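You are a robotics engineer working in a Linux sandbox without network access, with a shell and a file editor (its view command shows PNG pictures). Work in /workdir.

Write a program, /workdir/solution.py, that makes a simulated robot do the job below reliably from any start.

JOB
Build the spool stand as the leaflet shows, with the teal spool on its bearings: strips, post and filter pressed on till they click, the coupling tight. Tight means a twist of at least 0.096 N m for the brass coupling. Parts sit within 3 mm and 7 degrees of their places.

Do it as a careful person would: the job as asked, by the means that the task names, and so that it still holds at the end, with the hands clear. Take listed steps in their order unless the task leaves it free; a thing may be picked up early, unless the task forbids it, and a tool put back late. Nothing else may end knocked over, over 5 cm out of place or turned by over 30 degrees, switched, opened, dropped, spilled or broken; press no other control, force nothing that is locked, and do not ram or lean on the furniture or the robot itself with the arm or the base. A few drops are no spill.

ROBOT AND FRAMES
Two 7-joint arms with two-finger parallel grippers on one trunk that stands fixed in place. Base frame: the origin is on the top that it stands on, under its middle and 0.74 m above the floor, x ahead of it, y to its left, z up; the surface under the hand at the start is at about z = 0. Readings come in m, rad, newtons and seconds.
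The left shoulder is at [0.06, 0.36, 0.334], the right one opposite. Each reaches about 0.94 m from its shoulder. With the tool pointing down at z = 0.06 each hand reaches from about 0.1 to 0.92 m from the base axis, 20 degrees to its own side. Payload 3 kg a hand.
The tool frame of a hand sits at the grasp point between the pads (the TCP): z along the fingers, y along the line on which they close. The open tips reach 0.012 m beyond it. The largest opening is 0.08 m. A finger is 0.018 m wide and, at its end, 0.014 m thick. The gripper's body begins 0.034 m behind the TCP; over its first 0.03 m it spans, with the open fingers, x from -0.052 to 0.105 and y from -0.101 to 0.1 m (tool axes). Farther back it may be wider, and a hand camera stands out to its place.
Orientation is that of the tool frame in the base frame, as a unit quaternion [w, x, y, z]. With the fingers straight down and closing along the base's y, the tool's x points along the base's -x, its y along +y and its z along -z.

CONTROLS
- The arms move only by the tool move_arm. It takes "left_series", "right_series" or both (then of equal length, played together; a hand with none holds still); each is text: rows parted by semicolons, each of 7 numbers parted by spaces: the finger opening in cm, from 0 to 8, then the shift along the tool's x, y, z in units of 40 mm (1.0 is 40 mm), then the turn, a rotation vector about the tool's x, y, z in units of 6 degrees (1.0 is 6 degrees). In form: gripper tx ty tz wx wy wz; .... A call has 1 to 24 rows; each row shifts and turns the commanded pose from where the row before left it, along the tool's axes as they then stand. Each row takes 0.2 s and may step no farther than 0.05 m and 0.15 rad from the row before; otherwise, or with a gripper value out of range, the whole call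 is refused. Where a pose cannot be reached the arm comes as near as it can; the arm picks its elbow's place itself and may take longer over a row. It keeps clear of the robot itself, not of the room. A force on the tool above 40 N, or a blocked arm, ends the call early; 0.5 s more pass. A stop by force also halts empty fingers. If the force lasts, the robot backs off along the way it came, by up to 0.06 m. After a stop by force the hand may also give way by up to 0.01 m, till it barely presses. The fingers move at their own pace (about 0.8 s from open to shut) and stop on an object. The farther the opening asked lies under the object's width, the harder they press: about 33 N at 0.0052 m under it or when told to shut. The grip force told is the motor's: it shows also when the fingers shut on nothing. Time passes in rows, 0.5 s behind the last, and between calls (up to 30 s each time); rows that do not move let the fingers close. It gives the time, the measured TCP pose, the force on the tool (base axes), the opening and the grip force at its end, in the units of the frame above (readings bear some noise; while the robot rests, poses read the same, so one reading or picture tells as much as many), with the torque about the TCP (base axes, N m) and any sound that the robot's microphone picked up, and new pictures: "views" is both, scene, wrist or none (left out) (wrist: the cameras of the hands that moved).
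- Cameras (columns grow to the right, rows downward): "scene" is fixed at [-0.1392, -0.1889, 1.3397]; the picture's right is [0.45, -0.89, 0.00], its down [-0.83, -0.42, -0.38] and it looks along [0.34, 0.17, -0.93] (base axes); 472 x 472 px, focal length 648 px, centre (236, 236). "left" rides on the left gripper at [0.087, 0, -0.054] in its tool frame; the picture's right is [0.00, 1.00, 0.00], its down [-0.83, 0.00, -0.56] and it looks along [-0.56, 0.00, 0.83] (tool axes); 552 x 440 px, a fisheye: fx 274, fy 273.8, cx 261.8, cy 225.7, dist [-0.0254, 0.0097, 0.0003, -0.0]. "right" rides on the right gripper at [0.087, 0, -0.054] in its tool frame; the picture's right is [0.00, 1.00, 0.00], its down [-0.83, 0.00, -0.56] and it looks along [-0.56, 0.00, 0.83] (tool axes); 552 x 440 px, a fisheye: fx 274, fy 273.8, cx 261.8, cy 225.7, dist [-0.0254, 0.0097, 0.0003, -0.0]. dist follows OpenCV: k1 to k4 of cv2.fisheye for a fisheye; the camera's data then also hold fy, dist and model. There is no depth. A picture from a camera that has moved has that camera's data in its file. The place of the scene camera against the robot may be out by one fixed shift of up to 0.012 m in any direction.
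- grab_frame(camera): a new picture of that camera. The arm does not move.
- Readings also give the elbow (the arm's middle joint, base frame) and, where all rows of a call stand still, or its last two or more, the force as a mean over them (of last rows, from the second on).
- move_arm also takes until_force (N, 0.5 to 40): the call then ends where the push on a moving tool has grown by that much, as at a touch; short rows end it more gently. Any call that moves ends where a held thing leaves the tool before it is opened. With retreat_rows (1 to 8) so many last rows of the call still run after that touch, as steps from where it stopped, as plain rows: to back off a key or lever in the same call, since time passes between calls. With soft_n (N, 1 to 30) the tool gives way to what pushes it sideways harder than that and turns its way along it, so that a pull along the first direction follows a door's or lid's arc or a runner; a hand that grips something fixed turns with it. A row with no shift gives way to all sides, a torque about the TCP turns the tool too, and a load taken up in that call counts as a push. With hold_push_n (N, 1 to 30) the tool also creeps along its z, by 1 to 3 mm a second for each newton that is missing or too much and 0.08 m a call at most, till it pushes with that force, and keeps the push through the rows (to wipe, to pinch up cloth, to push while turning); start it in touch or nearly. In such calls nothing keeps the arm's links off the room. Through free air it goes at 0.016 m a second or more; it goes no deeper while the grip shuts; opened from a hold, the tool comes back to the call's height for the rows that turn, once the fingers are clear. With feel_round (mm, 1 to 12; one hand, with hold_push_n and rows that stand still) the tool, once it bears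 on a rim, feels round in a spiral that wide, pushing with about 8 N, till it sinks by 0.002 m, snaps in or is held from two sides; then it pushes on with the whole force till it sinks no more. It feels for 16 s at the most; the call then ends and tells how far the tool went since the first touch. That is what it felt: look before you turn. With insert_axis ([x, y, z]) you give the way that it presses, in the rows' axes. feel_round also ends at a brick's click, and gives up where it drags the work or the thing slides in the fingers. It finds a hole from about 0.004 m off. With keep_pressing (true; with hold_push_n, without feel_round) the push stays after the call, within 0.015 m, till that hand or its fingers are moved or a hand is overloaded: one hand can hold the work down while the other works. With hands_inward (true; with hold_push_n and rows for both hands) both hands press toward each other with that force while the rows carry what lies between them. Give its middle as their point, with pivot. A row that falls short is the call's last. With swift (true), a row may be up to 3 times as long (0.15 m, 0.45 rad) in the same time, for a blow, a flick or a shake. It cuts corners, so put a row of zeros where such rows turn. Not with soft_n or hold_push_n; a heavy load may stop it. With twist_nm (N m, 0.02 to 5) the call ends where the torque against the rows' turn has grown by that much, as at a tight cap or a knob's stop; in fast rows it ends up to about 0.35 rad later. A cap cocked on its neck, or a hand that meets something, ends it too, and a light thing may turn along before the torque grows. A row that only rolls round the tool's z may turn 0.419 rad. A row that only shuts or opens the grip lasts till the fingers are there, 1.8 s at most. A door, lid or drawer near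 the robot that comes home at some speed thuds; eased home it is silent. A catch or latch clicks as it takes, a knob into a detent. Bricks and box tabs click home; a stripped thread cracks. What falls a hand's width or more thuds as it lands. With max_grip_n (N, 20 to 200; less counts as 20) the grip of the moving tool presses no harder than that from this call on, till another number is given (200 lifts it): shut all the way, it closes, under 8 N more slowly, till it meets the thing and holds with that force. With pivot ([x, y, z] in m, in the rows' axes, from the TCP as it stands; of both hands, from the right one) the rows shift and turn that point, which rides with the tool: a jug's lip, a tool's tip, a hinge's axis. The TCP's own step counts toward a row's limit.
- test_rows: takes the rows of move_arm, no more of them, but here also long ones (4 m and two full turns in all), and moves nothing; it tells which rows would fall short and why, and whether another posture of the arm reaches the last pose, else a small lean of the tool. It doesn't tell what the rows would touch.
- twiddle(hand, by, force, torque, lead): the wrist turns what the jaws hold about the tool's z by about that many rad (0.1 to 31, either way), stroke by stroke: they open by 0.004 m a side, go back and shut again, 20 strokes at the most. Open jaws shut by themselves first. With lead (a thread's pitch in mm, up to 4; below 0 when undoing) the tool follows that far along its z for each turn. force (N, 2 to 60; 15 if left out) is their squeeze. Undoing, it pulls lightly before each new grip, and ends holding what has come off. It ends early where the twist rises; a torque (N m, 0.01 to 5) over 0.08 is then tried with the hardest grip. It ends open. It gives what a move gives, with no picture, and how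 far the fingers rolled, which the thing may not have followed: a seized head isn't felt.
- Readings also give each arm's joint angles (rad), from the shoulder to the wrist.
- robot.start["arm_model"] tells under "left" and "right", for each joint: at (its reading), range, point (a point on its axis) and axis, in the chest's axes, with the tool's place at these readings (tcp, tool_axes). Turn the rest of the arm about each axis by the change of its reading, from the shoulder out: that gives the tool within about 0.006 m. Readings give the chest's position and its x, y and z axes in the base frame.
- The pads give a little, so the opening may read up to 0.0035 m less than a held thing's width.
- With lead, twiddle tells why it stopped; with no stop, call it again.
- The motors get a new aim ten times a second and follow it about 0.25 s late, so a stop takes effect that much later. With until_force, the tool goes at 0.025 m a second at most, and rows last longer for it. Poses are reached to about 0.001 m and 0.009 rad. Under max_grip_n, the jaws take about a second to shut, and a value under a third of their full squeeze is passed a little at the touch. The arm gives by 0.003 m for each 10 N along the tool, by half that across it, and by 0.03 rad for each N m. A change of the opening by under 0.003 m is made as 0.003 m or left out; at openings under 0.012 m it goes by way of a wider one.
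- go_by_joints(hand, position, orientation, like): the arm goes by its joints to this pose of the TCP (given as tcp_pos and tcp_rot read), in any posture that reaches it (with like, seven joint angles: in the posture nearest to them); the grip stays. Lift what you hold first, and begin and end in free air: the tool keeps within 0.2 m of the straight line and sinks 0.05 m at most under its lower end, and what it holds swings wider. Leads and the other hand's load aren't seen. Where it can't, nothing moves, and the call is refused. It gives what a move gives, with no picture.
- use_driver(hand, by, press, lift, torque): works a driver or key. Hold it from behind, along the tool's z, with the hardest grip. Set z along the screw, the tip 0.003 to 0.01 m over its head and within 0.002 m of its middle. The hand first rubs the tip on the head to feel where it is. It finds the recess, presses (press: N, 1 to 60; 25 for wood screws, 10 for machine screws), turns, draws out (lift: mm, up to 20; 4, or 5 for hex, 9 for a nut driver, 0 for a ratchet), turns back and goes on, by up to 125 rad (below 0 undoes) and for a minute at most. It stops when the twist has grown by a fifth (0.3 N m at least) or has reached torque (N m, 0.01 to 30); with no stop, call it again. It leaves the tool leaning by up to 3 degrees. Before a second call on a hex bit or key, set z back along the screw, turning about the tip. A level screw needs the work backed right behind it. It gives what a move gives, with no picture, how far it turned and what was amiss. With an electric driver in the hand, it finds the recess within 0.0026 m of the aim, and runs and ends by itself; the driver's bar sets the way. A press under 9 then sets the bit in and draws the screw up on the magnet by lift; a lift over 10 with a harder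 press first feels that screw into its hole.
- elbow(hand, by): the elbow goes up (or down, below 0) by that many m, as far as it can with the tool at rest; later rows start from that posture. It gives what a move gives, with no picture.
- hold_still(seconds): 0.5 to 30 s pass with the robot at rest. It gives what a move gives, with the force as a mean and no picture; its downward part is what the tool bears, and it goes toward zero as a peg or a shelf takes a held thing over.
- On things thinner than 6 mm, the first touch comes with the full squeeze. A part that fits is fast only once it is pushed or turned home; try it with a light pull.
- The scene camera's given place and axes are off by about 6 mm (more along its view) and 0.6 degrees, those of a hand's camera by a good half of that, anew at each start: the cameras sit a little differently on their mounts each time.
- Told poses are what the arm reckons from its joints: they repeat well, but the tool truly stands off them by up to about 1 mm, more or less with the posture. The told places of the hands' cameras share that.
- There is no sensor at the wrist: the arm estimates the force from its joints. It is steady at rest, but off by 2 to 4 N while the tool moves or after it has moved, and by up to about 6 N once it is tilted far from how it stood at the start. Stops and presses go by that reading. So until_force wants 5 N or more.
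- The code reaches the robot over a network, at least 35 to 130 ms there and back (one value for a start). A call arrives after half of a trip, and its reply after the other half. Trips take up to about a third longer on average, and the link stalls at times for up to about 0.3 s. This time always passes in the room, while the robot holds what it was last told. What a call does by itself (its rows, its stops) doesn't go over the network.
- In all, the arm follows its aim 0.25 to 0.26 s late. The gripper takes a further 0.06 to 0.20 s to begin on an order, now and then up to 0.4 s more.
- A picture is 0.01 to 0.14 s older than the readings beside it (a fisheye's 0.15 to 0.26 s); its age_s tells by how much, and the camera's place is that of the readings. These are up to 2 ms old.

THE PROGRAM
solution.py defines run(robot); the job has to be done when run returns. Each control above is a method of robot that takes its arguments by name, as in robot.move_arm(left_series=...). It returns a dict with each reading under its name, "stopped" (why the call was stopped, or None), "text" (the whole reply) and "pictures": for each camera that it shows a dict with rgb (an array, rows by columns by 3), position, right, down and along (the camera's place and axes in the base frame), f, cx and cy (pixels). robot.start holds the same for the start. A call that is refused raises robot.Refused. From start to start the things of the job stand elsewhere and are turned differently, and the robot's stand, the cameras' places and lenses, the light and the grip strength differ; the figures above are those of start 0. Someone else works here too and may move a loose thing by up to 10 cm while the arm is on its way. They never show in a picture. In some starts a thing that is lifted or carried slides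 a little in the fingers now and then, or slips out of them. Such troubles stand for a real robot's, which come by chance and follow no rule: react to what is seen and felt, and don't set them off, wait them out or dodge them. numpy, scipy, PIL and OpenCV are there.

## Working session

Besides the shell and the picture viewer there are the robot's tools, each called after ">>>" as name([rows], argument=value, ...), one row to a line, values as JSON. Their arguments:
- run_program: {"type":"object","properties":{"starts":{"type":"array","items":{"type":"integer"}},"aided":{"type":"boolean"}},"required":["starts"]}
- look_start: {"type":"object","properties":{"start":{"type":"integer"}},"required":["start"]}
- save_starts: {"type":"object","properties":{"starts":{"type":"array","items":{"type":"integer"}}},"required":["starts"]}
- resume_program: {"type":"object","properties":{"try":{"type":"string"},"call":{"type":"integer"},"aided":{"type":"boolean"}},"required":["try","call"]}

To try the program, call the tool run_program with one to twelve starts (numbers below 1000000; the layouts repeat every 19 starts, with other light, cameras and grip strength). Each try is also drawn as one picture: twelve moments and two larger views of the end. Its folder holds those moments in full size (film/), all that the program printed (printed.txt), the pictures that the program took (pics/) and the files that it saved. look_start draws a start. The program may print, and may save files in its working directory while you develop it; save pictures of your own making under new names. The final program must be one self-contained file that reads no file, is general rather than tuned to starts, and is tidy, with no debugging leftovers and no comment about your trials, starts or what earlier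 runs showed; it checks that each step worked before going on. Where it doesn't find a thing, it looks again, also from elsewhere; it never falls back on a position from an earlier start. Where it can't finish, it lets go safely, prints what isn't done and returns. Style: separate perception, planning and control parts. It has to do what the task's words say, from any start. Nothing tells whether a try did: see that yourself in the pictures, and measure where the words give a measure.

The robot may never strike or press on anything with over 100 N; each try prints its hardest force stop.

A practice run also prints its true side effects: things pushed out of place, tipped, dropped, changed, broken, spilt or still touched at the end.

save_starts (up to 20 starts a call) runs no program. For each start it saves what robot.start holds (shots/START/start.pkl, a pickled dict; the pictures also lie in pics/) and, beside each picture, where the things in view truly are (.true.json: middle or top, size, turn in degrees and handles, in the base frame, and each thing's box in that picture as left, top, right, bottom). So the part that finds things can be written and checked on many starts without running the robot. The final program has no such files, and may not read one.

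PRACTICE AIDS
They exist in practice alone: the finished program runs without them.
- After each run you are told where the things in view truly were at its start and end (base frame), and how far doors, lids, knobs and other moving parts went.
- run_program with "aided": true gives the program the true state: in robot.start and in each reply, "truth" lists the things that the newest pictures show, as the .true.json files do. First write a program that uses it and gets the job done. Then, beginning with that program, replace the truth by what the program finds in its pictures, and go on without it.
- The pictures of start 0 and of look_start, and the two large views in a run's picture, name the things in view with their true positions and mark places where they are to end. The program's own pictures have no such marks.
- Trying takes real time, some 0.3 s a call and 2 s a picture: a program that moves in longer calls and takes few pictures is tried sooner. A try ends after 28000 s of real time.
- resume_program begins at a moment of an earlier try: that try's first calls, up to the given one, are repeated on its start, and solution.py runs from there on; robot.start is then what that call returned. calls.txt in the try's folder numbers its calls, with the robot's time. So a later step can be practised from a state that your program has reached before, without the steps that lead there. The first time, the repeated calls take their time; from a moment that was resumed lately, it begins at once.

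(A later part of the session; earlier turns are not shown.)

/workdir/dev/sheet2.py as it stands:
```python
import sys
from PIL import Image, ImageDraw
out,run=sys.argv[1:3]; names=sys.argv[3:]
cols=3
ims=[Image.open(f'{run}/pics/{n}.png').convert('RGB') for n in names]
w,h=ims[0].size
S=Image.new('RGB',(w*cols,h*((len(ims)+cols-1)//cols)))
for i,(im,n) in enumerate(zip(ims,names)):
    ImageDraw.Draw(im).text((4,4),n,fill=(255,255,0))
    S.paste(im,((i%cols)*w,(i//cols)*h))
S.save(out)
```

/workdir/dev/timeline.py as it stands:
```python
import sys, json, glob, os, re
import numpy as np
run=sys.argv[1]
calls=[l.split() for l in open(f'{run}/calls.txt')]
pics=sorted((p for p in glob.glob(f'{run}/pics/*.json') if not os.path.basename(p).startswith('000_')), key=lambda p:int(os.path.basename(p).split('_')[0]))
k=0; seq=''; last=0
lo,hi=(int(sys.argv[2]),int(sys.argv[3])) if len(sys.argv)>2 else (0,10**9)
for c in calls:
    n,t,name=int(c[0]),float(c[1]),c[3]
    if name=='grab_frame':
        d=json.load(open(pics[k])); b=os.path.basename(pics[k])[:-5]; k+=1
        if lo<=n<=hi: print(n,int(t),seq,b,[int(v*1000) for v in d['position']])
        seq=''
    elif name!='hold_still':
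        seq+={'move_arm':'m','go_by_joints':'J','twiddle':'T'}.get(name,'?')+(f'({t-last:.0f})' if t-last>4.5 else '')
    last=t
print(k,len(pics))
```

View /tmp/a.png

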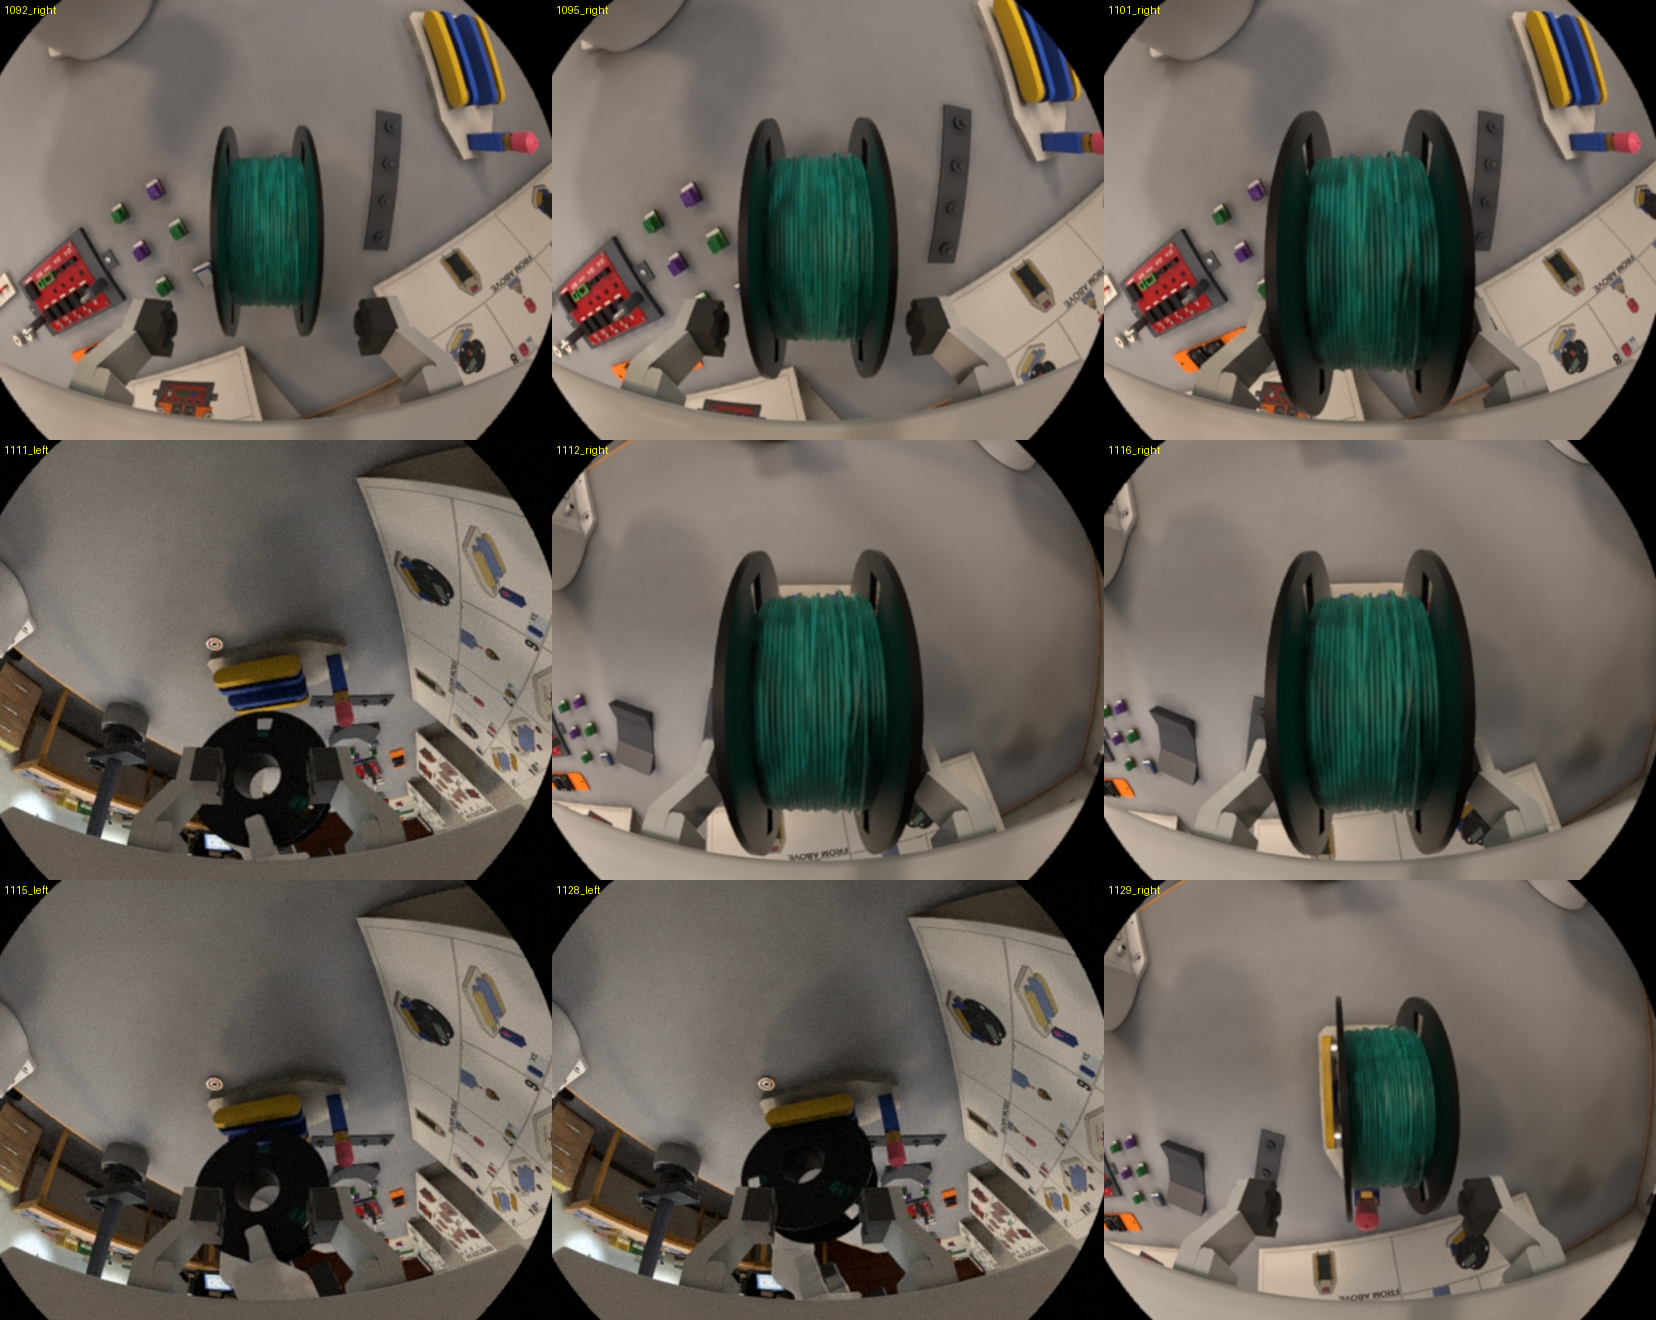

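```bash
cd /workdir; python3 dev/timeline.py runs/094_start139 150 800
```

```text
150 221  177_right [556, -69, 183]
153 224 m 180_left [367, 60, 217]
154 224  181_right [556, -69, 183]
161 232 mmmmm 189_left [396, 54, 212]
162 232  190_right [587, -88, 225]
173 252 JJJJmJJJm 202_left [246, 21, 174]
174 252  203_right [529, -145, 144]
177 256 m 206_left [246, 22, 135]
178 256  208_right [529, -145, 144]
189 268 mmmmmmmmm 219_left [246, 21, 165]
190 268  220_right [529, -145, 144]
203 289 mmmJJJJJJmm 235_left [530, -136, 124]
206 291 m 238_left [530, -136, 85]
212 298 mmmm 244_left [530, -135, 123]
224 315 mmJJmJJJmm 257_left [346, 65, 210]
225 315  258_right [498, -82, 194]
228 317 m 261_left [346, 65, 210]
229 317  262_right [483, -70, 176]
236 326 mmmmm 270_left [328, 115, 227]
237 326  271_right [468, -58, 155]
249 344 JJJJmJJJJm 284_left [115, -41, 154]
250 344  285_right [363, -167, 110]
253 346 m 288_left [115, -41, 154]
254 347  289_right [362, -166, 92]
257 350 m 292_left [115, -41, 154]
258 350  293_right [362, -169, 62]
266 357 mmmmmm 302_left [115, -41, 154]
267 358  303_right [364, -157, 61]
270 360 m 306_left [115, -41, 154]
271 360  307_right [365, -164, 65]
279 368 mmmmmm 315_left [115, -41, 154]
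280 368  316_right [366, -156, 61]
283 371 m 319_left [115, -41, 154]
284 371  320_right [367, -143, 65]
289 376 mmm 326_left [115, -41, 154]
290 377  327_right [367, -143, 120]
298 394 mm(6)JJmm 335_right [492, -108, 125]
301 397 m 339_right [492, -108, 84]
307 403 mmmm 345_right [492, -108, 124]
323 429 mmmJJJJJmJJJmm 362_left [341, 174, 238]
324 429  363_right [511, 65, 319]
327 431 m 366_left [365, 169, 227]
328 431  367_right [511, 64, 319]
335 440 mmmmm 374_left [391, 165, 217]
336 440  375_right [540, 20, 337]
346 461 JJJJmJJm 386_left [260, -155, 97]
347 461  387_right [522, -24, 278]
350 464 m 390_left [261, -155, 75]
351 464  391_right [522, -24, 278]
354 467 m 395_left [261, -157, 47]
355 467  396_right [522, -24, 278]
363 475 mmmmmm 404_left [263, -145, 46]
364 475  405_right [522, -24, 278]
367 479 m 408_left [264, -134, 47]
368 479  409_right [522, -24, 278]
373 484 mmm 414_left [264, -134, 102]
374 484  415_right [522, -24, 278]
383 498 mmJJJmm 425_left [412, -212, 141]
386 500 m 428_left [414, -211, 102]
392 507 mmmm 434_left [414, -211, 142]
403 524 mmJJmJJmm 446_left [361, 34, 181]
404 524  447_right [450, -172, 154]
407 526 m 450_left [361, 34, 181]
408 527  451_right [446, -151, 138]
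415 535 mmmmm 458_left [362, 86, 198]
416 535  459_right [443, -130, 120]
427 552 mJJJJmJJm 471_left [530, 25, 277]
428 552  472_right [309, 156, 98]
431 555 m 475_left [530, 25, 277]
432 555  476_right [311, 156, 84]
435 558 m 479_left [530, 25, 277]
436 559  480_right [311, 158, 54]
444 566 mmmmmm 488_left [530, 25, 277]
445 566  489_right [310, 147, 55]
448 570 m 492_left [530, 25, 277]
449 570  493_right [308, 135, 59]
454 575 mmm 498_left [530, 25, 277]
455 575  500_right [307, 135, 114]
470 598 mmJJJJJJJJJmm 515_left [417, -114, 104]
473 600 m 518_left [418, -113, 64]
479 607 mmmm 525_left [417, -114, 104]
490 624 mJJJmJJmm 536_left [605, -97, 274]
491 624  537_right [540, -277, 206]
494 626 m 540_left [605, -97, 274]
495 626  541_right [532, -251, 196]
502 634 mmmmm 548_left [617, -56, 307]
503 635  549_right [529, -225, 185]
515 655 JJJJmJJJJm 562_left [604, -69, 277]
516 655  563_right [401, 143, 97]
519 658 m 566_left [604, -69, 277]
520 658  567_right [399, 145, 74]
523 661 m 570_left [604, -69, 277]
524 661  571_right [400, 146, 43]
532 669 mmmmmm 579_left [604, -69, 277]
533 669  580_right [398, 135, 44]
536 672 m 584_left [604, -69, 277]
537 672  585_right [396, 124, 47]
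542 678 mmm 590_left [604, -69, 277]
543 678  591_right [396, 124, 101]
553 694 mJJJJJmm 601_right [436, 7, 109]
556 696 m 604_right [435, 8, 69]
562 703 mmmm 610_right [435, 7, 109]
571 714 mJmJJmm 620_left [381, 287, 220]
572 714  621_right [504, 19, 167]
575 717 m 624_left [369, 270, 202]
576 717  625_right [504, 19, 167]
583 725 mmmmm 632_left [359, 253, 183]
584 725  633_right [491, -16, 206]
599 747 mmJJJJJmJJJJm 649_left [196, -40, 174]
600 747  650_right [536, 15, 173]
603 750 m 653_left [196, -39, 138]
604 750  654_right [536, 15, 173]
609 755 mJm 659_left [197, -37, 118]
610 755  660_right [500, -56, 58]
622 773 mmmmmmmm(6)mm 672_left [198, -27, 132]
623 773  673_right [469, -58, 25]
647 816 m(5)mmmmmm(6)mmmmmmmm(5)mmJJJmm 698_left [412, 78, 139]
650 819 m 701_left [412, 77, 99]
657 829 mmmmm 709_left [354, 133, 138]
667 842 mmJJJJmm 719_right [423, 4, 132]
670 844 m 722_right [422, 3, 92]
676 851 mmmm 728_right [422, 4, 133]
686 866 mJJJmJmm 738_left [326, 255, 390]
687 866  739_right [476, 131, 150]
690 868 m 742_left [318, 245, 367]
691 868  743_right [476, 131, 150]
698 877 mmmmm 751_left [310, 232, 343]
699 877  752_right [491, 82, 171]
711 900 mJ(6)JJJJmJJm 764_left [484, 12, 138]
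712 900  765_right [280, 77, 230]
715 903 m 768_left [483, 14, 103]
716 903  769_right [280, 77, 230]
721 908 mJm 774_left [482, 12, 83]
722 909  775_right [294, 34, 173]
734 926 mmmmmmmm(6)mm 788_left [482, 4, 96]
735 926  789_right [322, 25, 139]
760 966 mmmmmmm(6)mmmmmmmmmmJJJJmm 814_right [421, 303, 110]
763 968 m 817_right [419, 301, 71]
769 975 mmmm 824_right [419, 300, 110]
780 990 mJJJmJJmm 835_left [438, 323, 269]
781 990  836_right [377, 109, 124]
784 992 m 839_left [422, 303, 257]
785 992  840_right [377, 109, 124]
792 1000 mmmmm 847_left [407, 283, 245]
793 1001  848_right [388, 62, 150]
433 433
```

View /workdir/runs/094_start139/film.png

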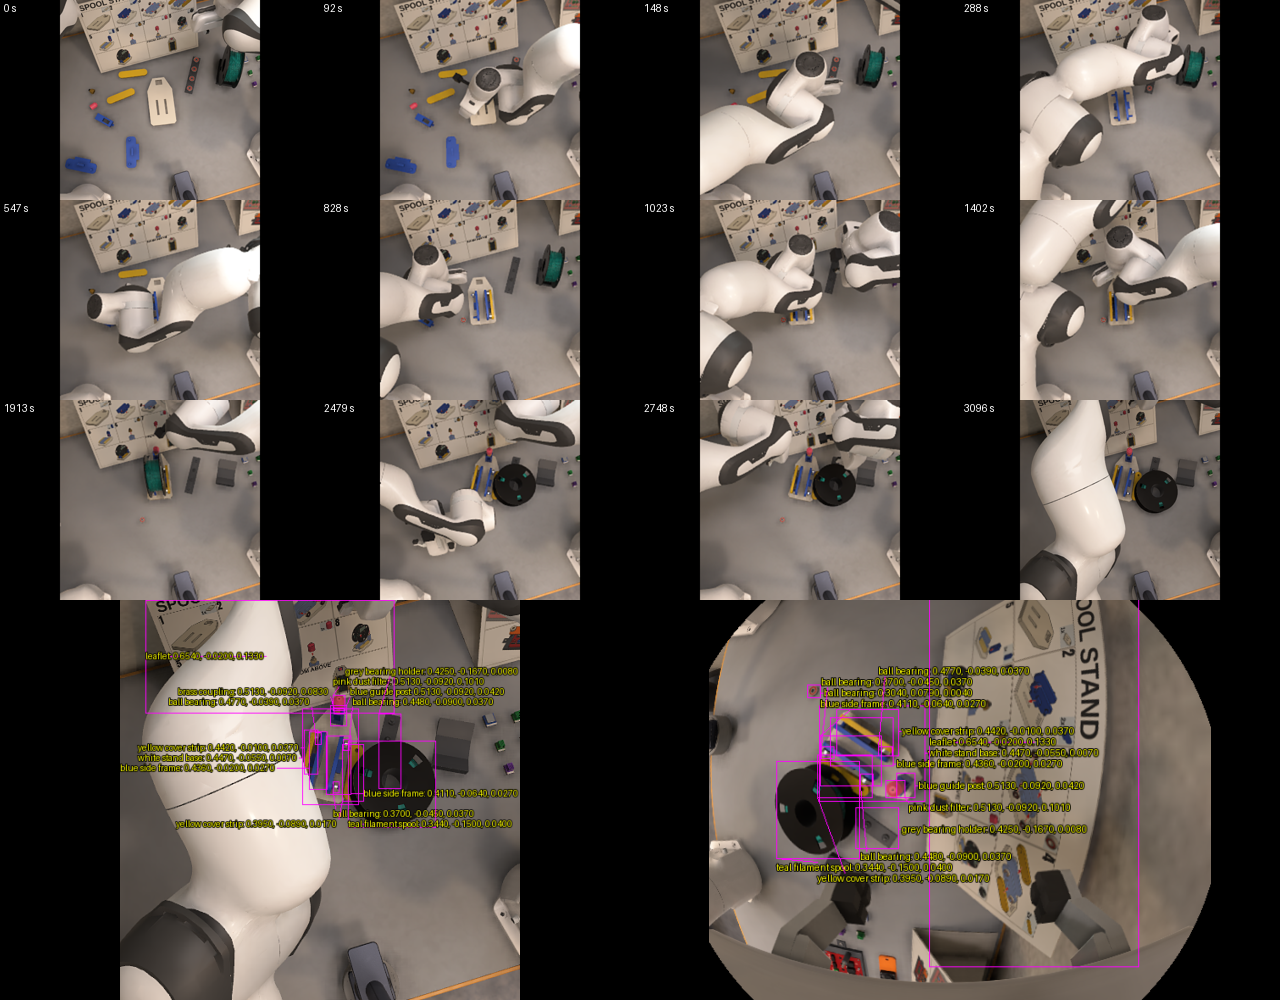

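```bash
cd /workdir; python3 dev/sheet2.py /tmp/a.png runs/094_start139 472_right 476_right 480_right 489_right 493_right 500_right 475_left 488_left 498_left; sed -n 427,456p runs/094_start139/calls.txt
```

```text
427 552.5 s grab_frame
428 552.6 s grab_frame
429 554.5 s move_arm
430 555.6 s hold_still
431 555.7 s grab_frame
432 555.9 s grab_frame
433 557.7 s move_arm
434 558.8 s hold_still
435 558.9 s grab_frame
436 559.0 s grab_frame
437 560.2 s move_arm
438 561.0 s move_arm
439 561.8 s move_arm
440 562.6 s move_arm
441 563.4 s move_arm
442 565.4 s move_arm
443 566.5 s hold_still
444 566.6 s grab_frame
445 566.8 s grab_frame
446 568.9 s move_arm
447 570.0 s hold_still
448 570.1 s grab_frame
449 570.3 s grab_frame
450 571.8 s move_arm
451 573.2 s move_arm
452 574.2 s move_arm
453 575.4 s hold_still
454 575.5 s grab_frame
455 575.6 s grab_frame
456 577.5 s move_arm
```

View /tmp/a.png

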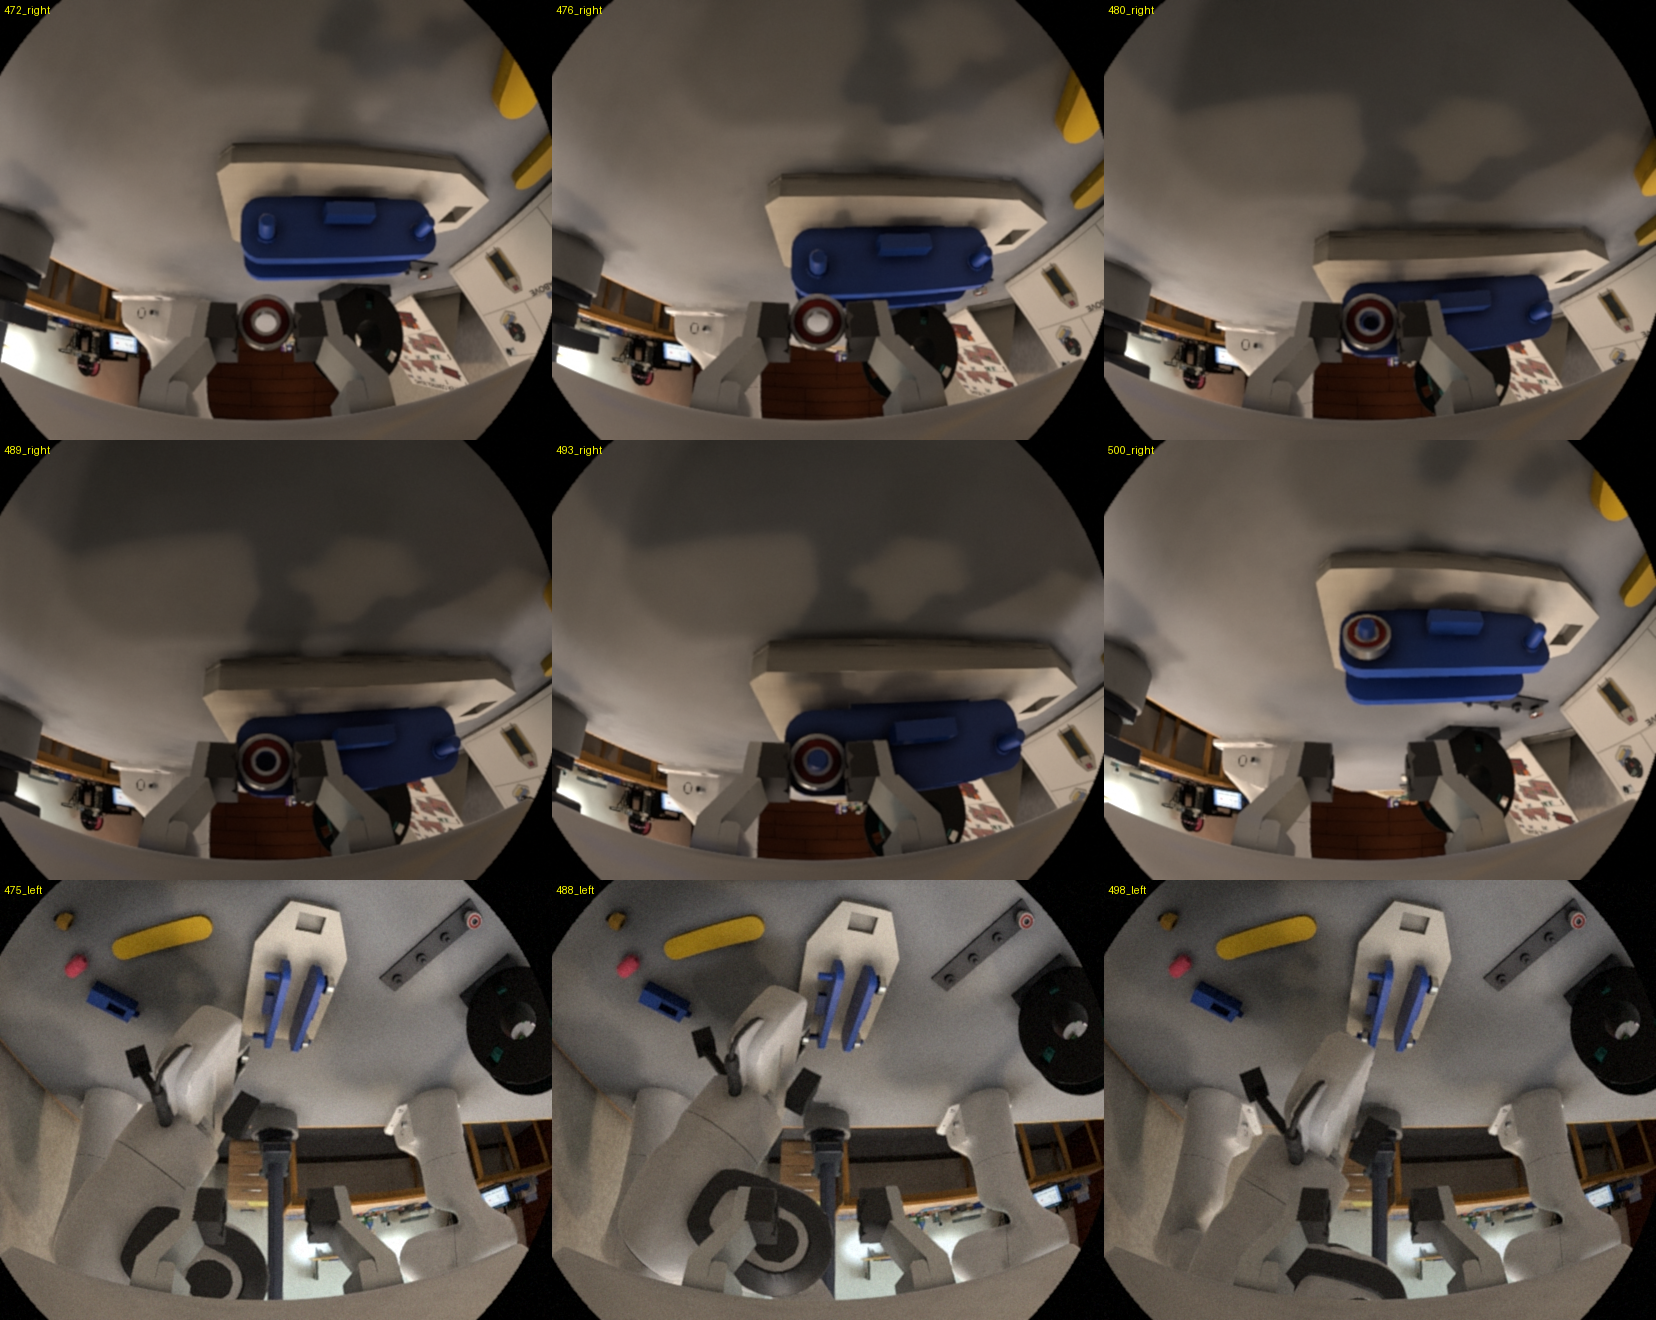

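```bash
cd /workdir; python3 dev/sheet2.py /tmp/a.png runs/094_start139 591_right 590_left 649_left 659_left 660_right 672_left 673_right 698_left 764_left 765_right 774_left 775_right
```

```text
(no output)
```

View /tmp/a.png

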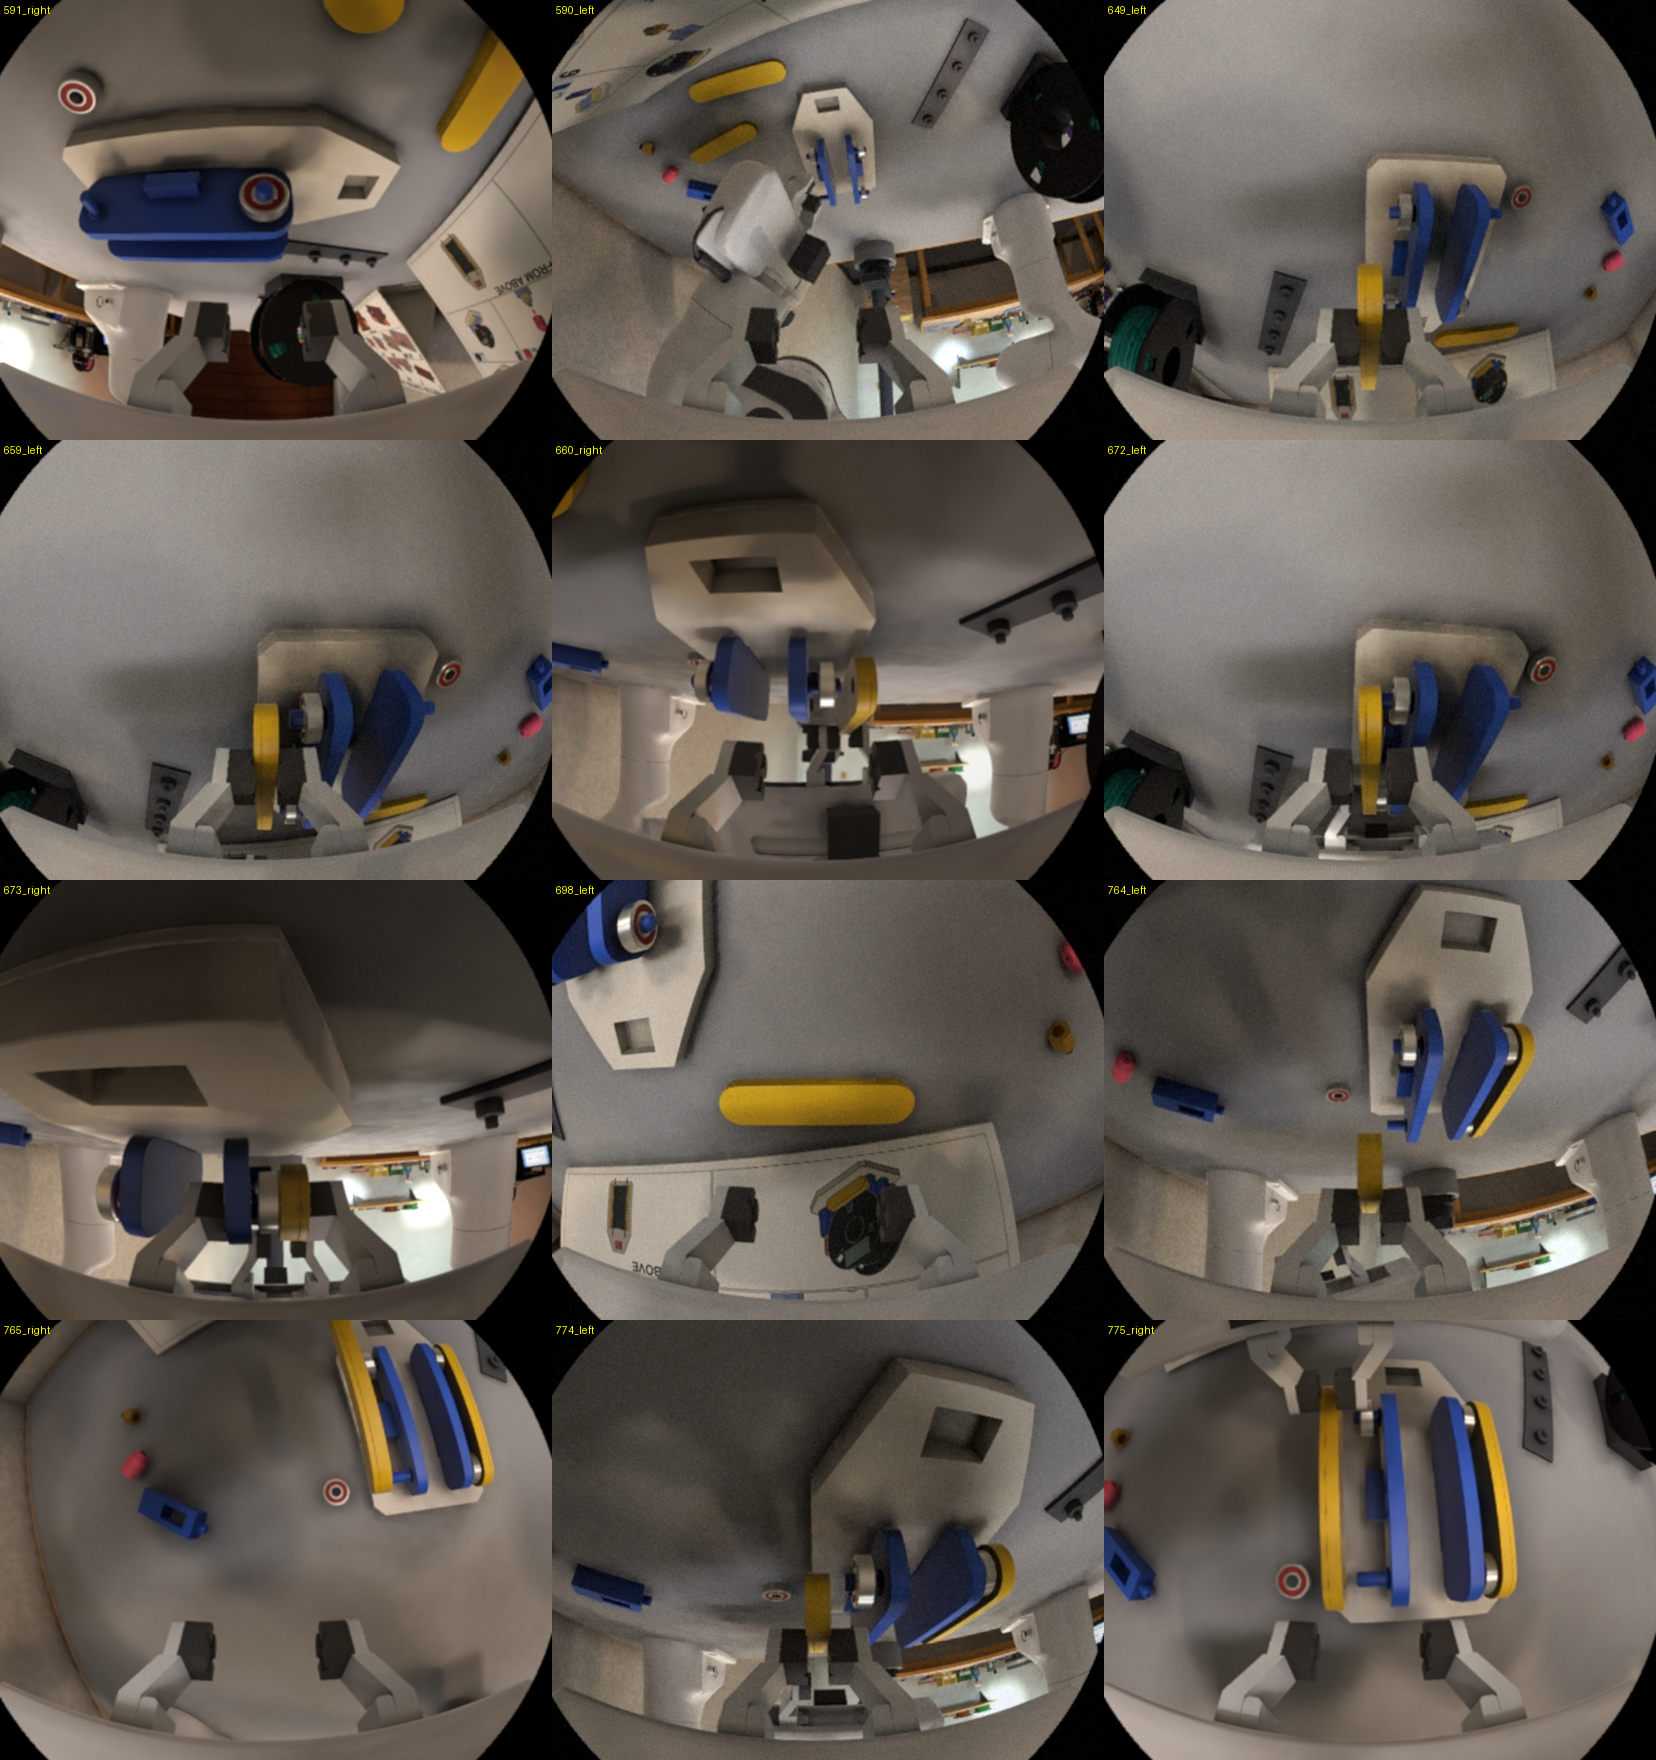

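```bash
cd /workdir; python3 dev/sheet2.py /tmp/a.png runs/094_start139 515_left 536_left 548_left 562_left 563_right 567_right 571_right 580_right 585_right
```

```text
(no output)
```

View /tmp/a.png

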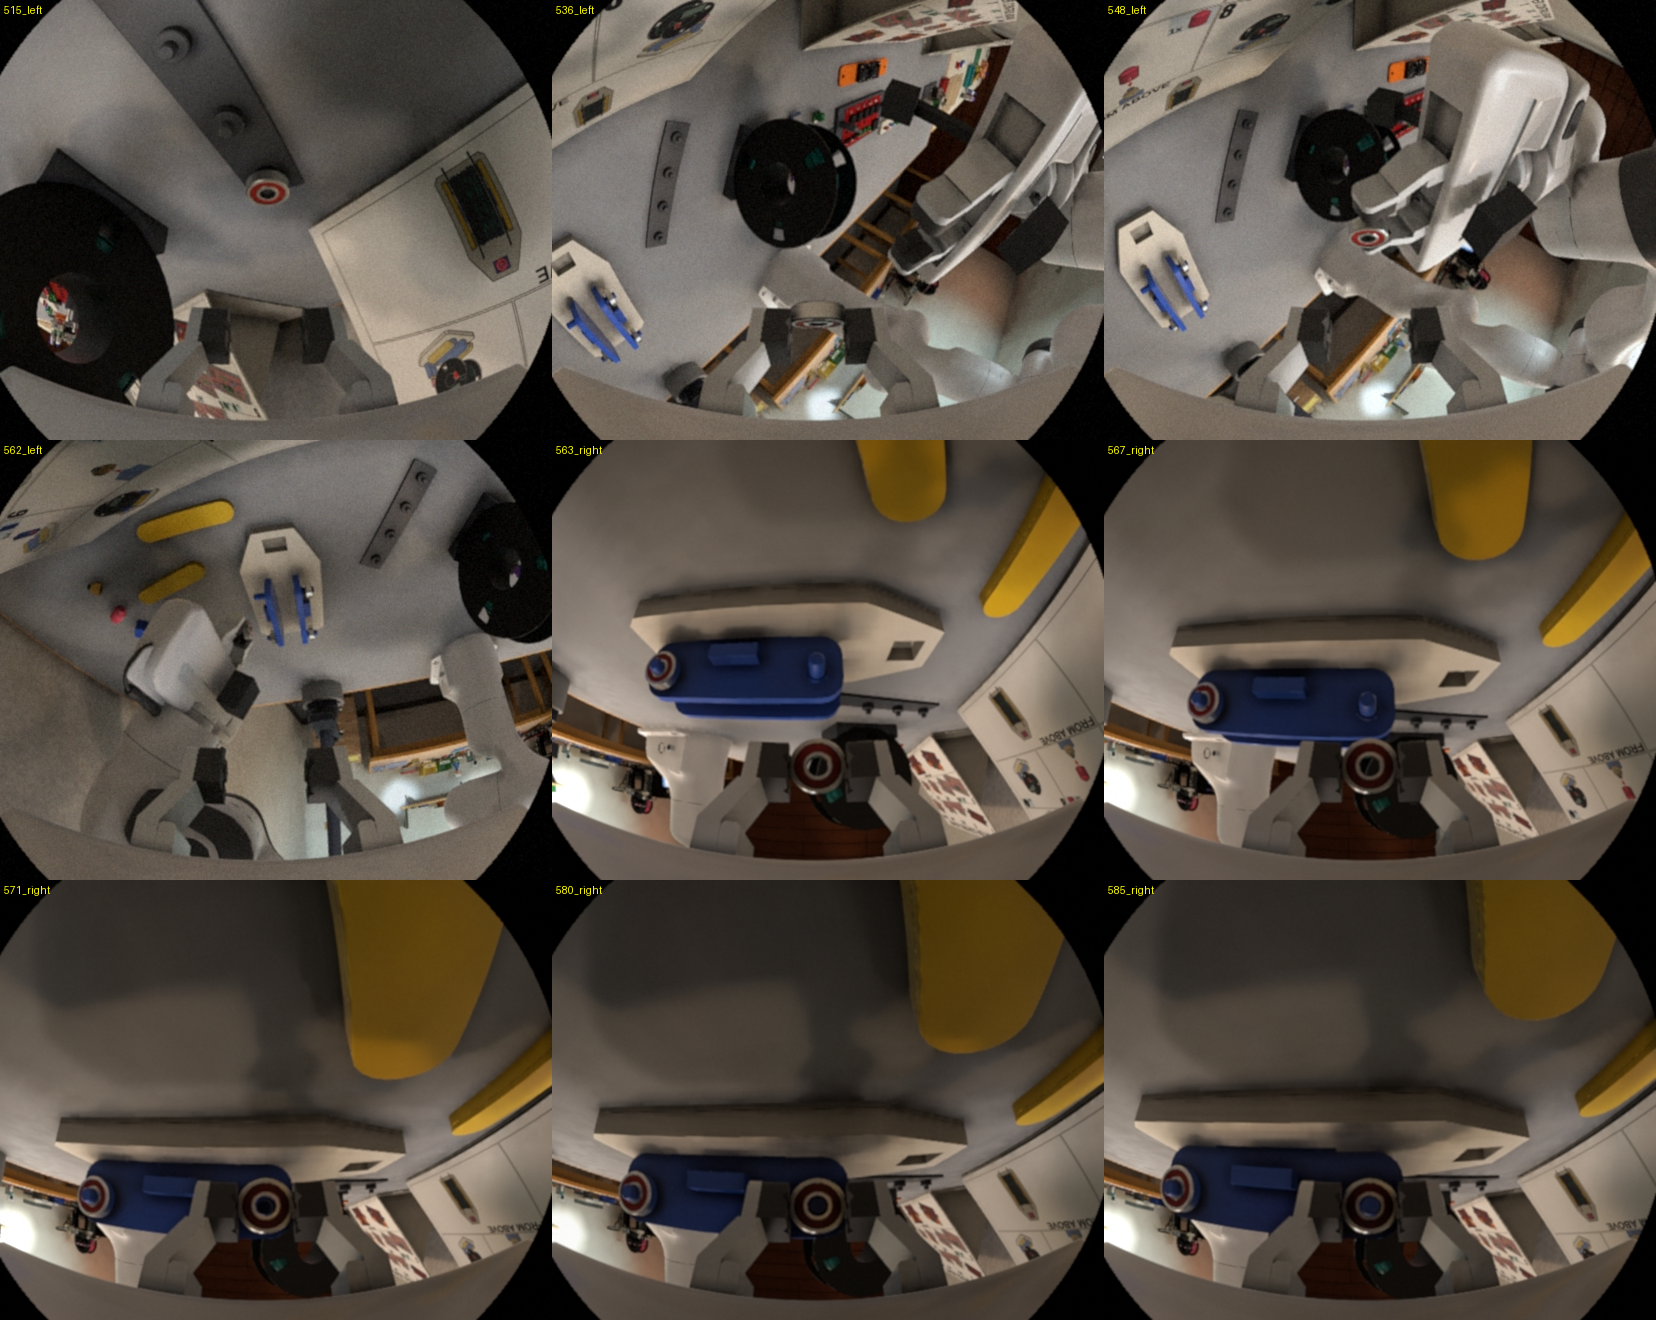

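```bash
cd /workdir; python3 dev/timeline.py runs/094_start138 150 900
```

```text
152 241 mJJJJJmJJJJm 179_left [298, -4, 174]
153 241  180_right [613, 85, 267]
155 242  182_left [298, -4, 174]
156 242  183_right [613, 85, 267]
164 252 mmmmmm 191_left [297, -4, 160]
165 252  192_right [613, 85, 267]
174 267 mmJJJJm 202_left [230, 164, 109]
177 269 m 206_left [229, 165, 68]
183 276 mmmm 212_left [229, 164, 108]
194 292 mJJJmJJmm 224_left [367, 180, 172]
195 292  225_right [275, -24, 285]
198 295 m 228_left [367, 180, 172]
199 295  229_right [277, 0, 276]
206 303 mmmmm 237_left [405, 209, 199]
207 304  238_right [277, 27, 266]
215 319 JJJmJm 247_left [538, 221, 169]
216 319  248_right [473, -37, 174]
219 322 m 251_left [538, 221, 169]
220 322  252_right [473, -38, 128]
231 334 mmmmmmmmm 264_left [538, 221, 169]
232 334  265_right [474, -38, 159]
243 351 mmmJJJJmm 277_left [303, -82, 124]
246 354 m 280_left [302, -81, 84]
252 360 mmmm 286_left [303, -81, 124]
263 375 mJJJmJJmm 298_left [378, -14, 260]
264 375  299_right [340, -223, 230]
267 378 m 302_left [378, -14, 260]
268 378  303_right [345, -204, 212]
275 386 mmmmm 310_left [407, 31, 276]
276 386  311_right [349, -184, 194]
286 406 JJJJmJJm 322_left [581, 2, 276]
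287 406  323_right [343, 135, 98]
290 408 m 326_left [581, 2, 276]
291 408  327_right [343, 135, 78]
294 411 m 331_left [581, 2, 276]
295 412  332_right [343, 137, 49]
303 419 mmmmmm 340_left [581, 2, 276]
304 419  341_right [344, 126, 49]
307 422 m 344_left [581, 2, 276]
308 423  345_right [344, 115, 50]
313 428 mmm 350_left [581, 2, 276]
314 428  351_right [342, 115, 104]
322 441 mmJJmm 360_right [364, -103, 105]
325 443 m 363_right [365, -103, 65]
331 450 mmmm 369_right [365, -103, 105]
341 466 mmJJmJmm 380_left [414, 115, 130]
342 466  381_right [276, 19, 238]
345 468 m 384_left [390, 108, 123]
346 468  385_right [276, 19, 238]
353 476 mmmmm 392_left [364, 99, 115]
354 477  393_right [246, 7, 283]
368 499 JJJJJJmJJJJJ 408_left [434, 134, 110]
369 499  409_right [125, 6, 179]
372 502 m 412_left [430, 133, 86]
373 502  413_right [125, 6, 179]
376 505 m 416_left [430, 134, 56]
377 505  417_right [125, 6, 179]
385 512 mmmmmm 426_left [430, 123, 57]
386 513  427_right [125, 6, 179]
389 516 m 430_left [430, 111, 61]
390 516  431_right [125, 6, 179]
393 519 m 434_left [431, 107, 69]
394 519  435_right [125, 6, 179]
399 524 mmm 440_left [431, 107, 123]
400 524  441_right [125, 6, 179]
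410 545 mm(7)JJJJmm 452_left [288, -58, 124]
413 547 m 455_left [288, -58, 84]
419 554 mmmm 461_left [288, -57, 124]
431 573 mmJJJmJJmm 474_left [391, -114, 276]
432 573  475_right [472, -308, 243]
435 575 m 478_left [391, -114, 276]
436 575  479_right [466, -289, 226]
443 584 mmmmm 486_left [391, -64, 300]
444 584  487_right [460, -269, 205]
455 603 JJJJmJJJJ 499_left [121, -46, 179]
456 603  500_right [431, -173, 112]
459 606 m 503_left [121, -46, 179]
460 606  504_right [428, -178, 92]
463 609 m 507_left [121, -46, 179]
464 609  508_right [428, -180, 63]
472 617 mmmmmm 516_left [121, -46, 179]
473 617  517_right [429, -168, 62]
476 620 m 520_left [121, -46, 179]
477 620  521_right [429, -158, 63]
482 626 mmm 526_left [121, -46, 179]
483 626  527_right [430, -157, 118]
492 639 mmJJJmm 537_left [320, -102, 105]
495 641 m 540_left [319, -101, 65]
501 648 mmmm 546_left [320, -102, 104]
510 661 mmJJmJm 555_left [352, 59, 145]
514 667 Jm 560_left [529, 91, 145]
519 675 JJm 565_left [512, -86, 126]
523 680 Jm 569_left [471, 149, 125]
530 690 mJJJm 576_right [353, -134, 146]
535 698 JJm 581_right [292, 35, 146]
541 709 JJJm 588_right [499, -31, 126]
545 714 Jm 592_right [438, 82, 187]
550 721 mJm 597_right [510, -191, 202]
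556 732 JJJm 603_right [314, -80, 140]
563 743 mJJJm 611_right [412, -386, 211]
569 752 JJJJ 617_right [225, -247, 176]
573 757 Jm 621_left [319, 239, 146]
578 764 JJm 626_left [496, 207, 145]
583 773 JJm 631_left [380, 70, 146]
586 776 J 634_left [451, 83, 146]
594 788 JJJJJm 643_right [644, -37, 278]
601 800 JJJJm 650_right [457, -46, 161]
606 806 JJm 655_right [500, -255, 239]
613 816 JJJJm 662_right [500, 161, 238]
620 836 J(12)JJJm 670_left [486, 172, 187]
625 843 JJm 675_left [584, 367, 196]
634 856 mJJJJJm 684_left [498, -36, 237]
640 866 JJJm 690_left [590, 333, 161]
645 875 J(5)Jm 696_right [140, -100, 168]
650 883 JJJ 701_right [268, 35, 126]
655 889 JJJ 706_right [119, 43, 146]
660 897 JJJ 711_right [250, -113, 146]
664 901 Jm 715_right [397, -287, 228]
670 910 JJJm 721_right [600, -265, 196]
677 922 mJJJm 729_right [366, -70, 197]
681 926 Jm 733_right [320, -126, 227]
687 935 mJJm 739_left [160, 186, 178]
692 943 JJm 744_left [293, 67, 161]
697 950 JJJ 749_left [117, 82, 145]
703 959 JJJm 755_left [395, 255, 239]
707 966 Jm 759_right [488, -266, 187]
714 973 mJJJm 767_right [500, -57, 239]
720 981 JJJm 773_right [471, -392, 277]
725 987 JJm 778_right [500, -475, 238]
729 1000 J(10)m 782_left [450, 481, 146]
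734 1008 JJm 787_left [302, 427, 146]
738 1013 Jm 791_left [380, 290, 145]
741 1017 J 794_left [496, 357, 146]
745 1022 Jm 799_left [670, 302, 145]
750 1029 JJm 804_left [491, 392, 125]
756 1038 JJJm 810_left [698, 458, 146]
762 1044 JJJm 816_left [567, 481, 145]
767 1051 JJm 821_right [321, -140, 277]
772 1056 JJm 826_right [397, -348, 239]
778 1063 JJJm 832_right [129, -29, 239]
790 1086 J(5)JJJJJJJJm 845_right [356, -421, 239]
796 1094 mJJm 851_left [395, 310, 238]
800 1097 Jm 855_left [395, 310, 238]
805 1104 JJJ 860_left [321, 265, 196]
813 1118 JJJJJm 868_right [299, -23, 175]
818 1125 JJm 873_right [383, -148, 133]
823 1131 JJm 878_right [441, 44, 153]
827 1136 Jm 883_right [459, -104, 133]
832 1143 mJm 888_right [274, -47, 146]
839 1155 JJJJJ 895_right [91, -113, 146]
846 1165 JJJJm 902_right [105, 68, 187]
851 1170 JJJ 907_right [189, 55, 146]
856 1179 JJm 912_left [417, 275, 145]
860 1185 Jm 916_left [295, 171, 145]
864 1191 Jm 920_left [416, 70, 146]
870 1201 JJJm 927_left [526, 172, 126]
874 1206 JJ 931_right [498, -266, 262]
879 1213 JJm 936_right [435, -461, 197]
886 1225 JJJJm 943_right [373, -107, 228]
890 1229 Jm 947_right [320, -127, 228]
898 1244 m(6)mJJJm 955_right [469, 8, 228]
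442 442
```

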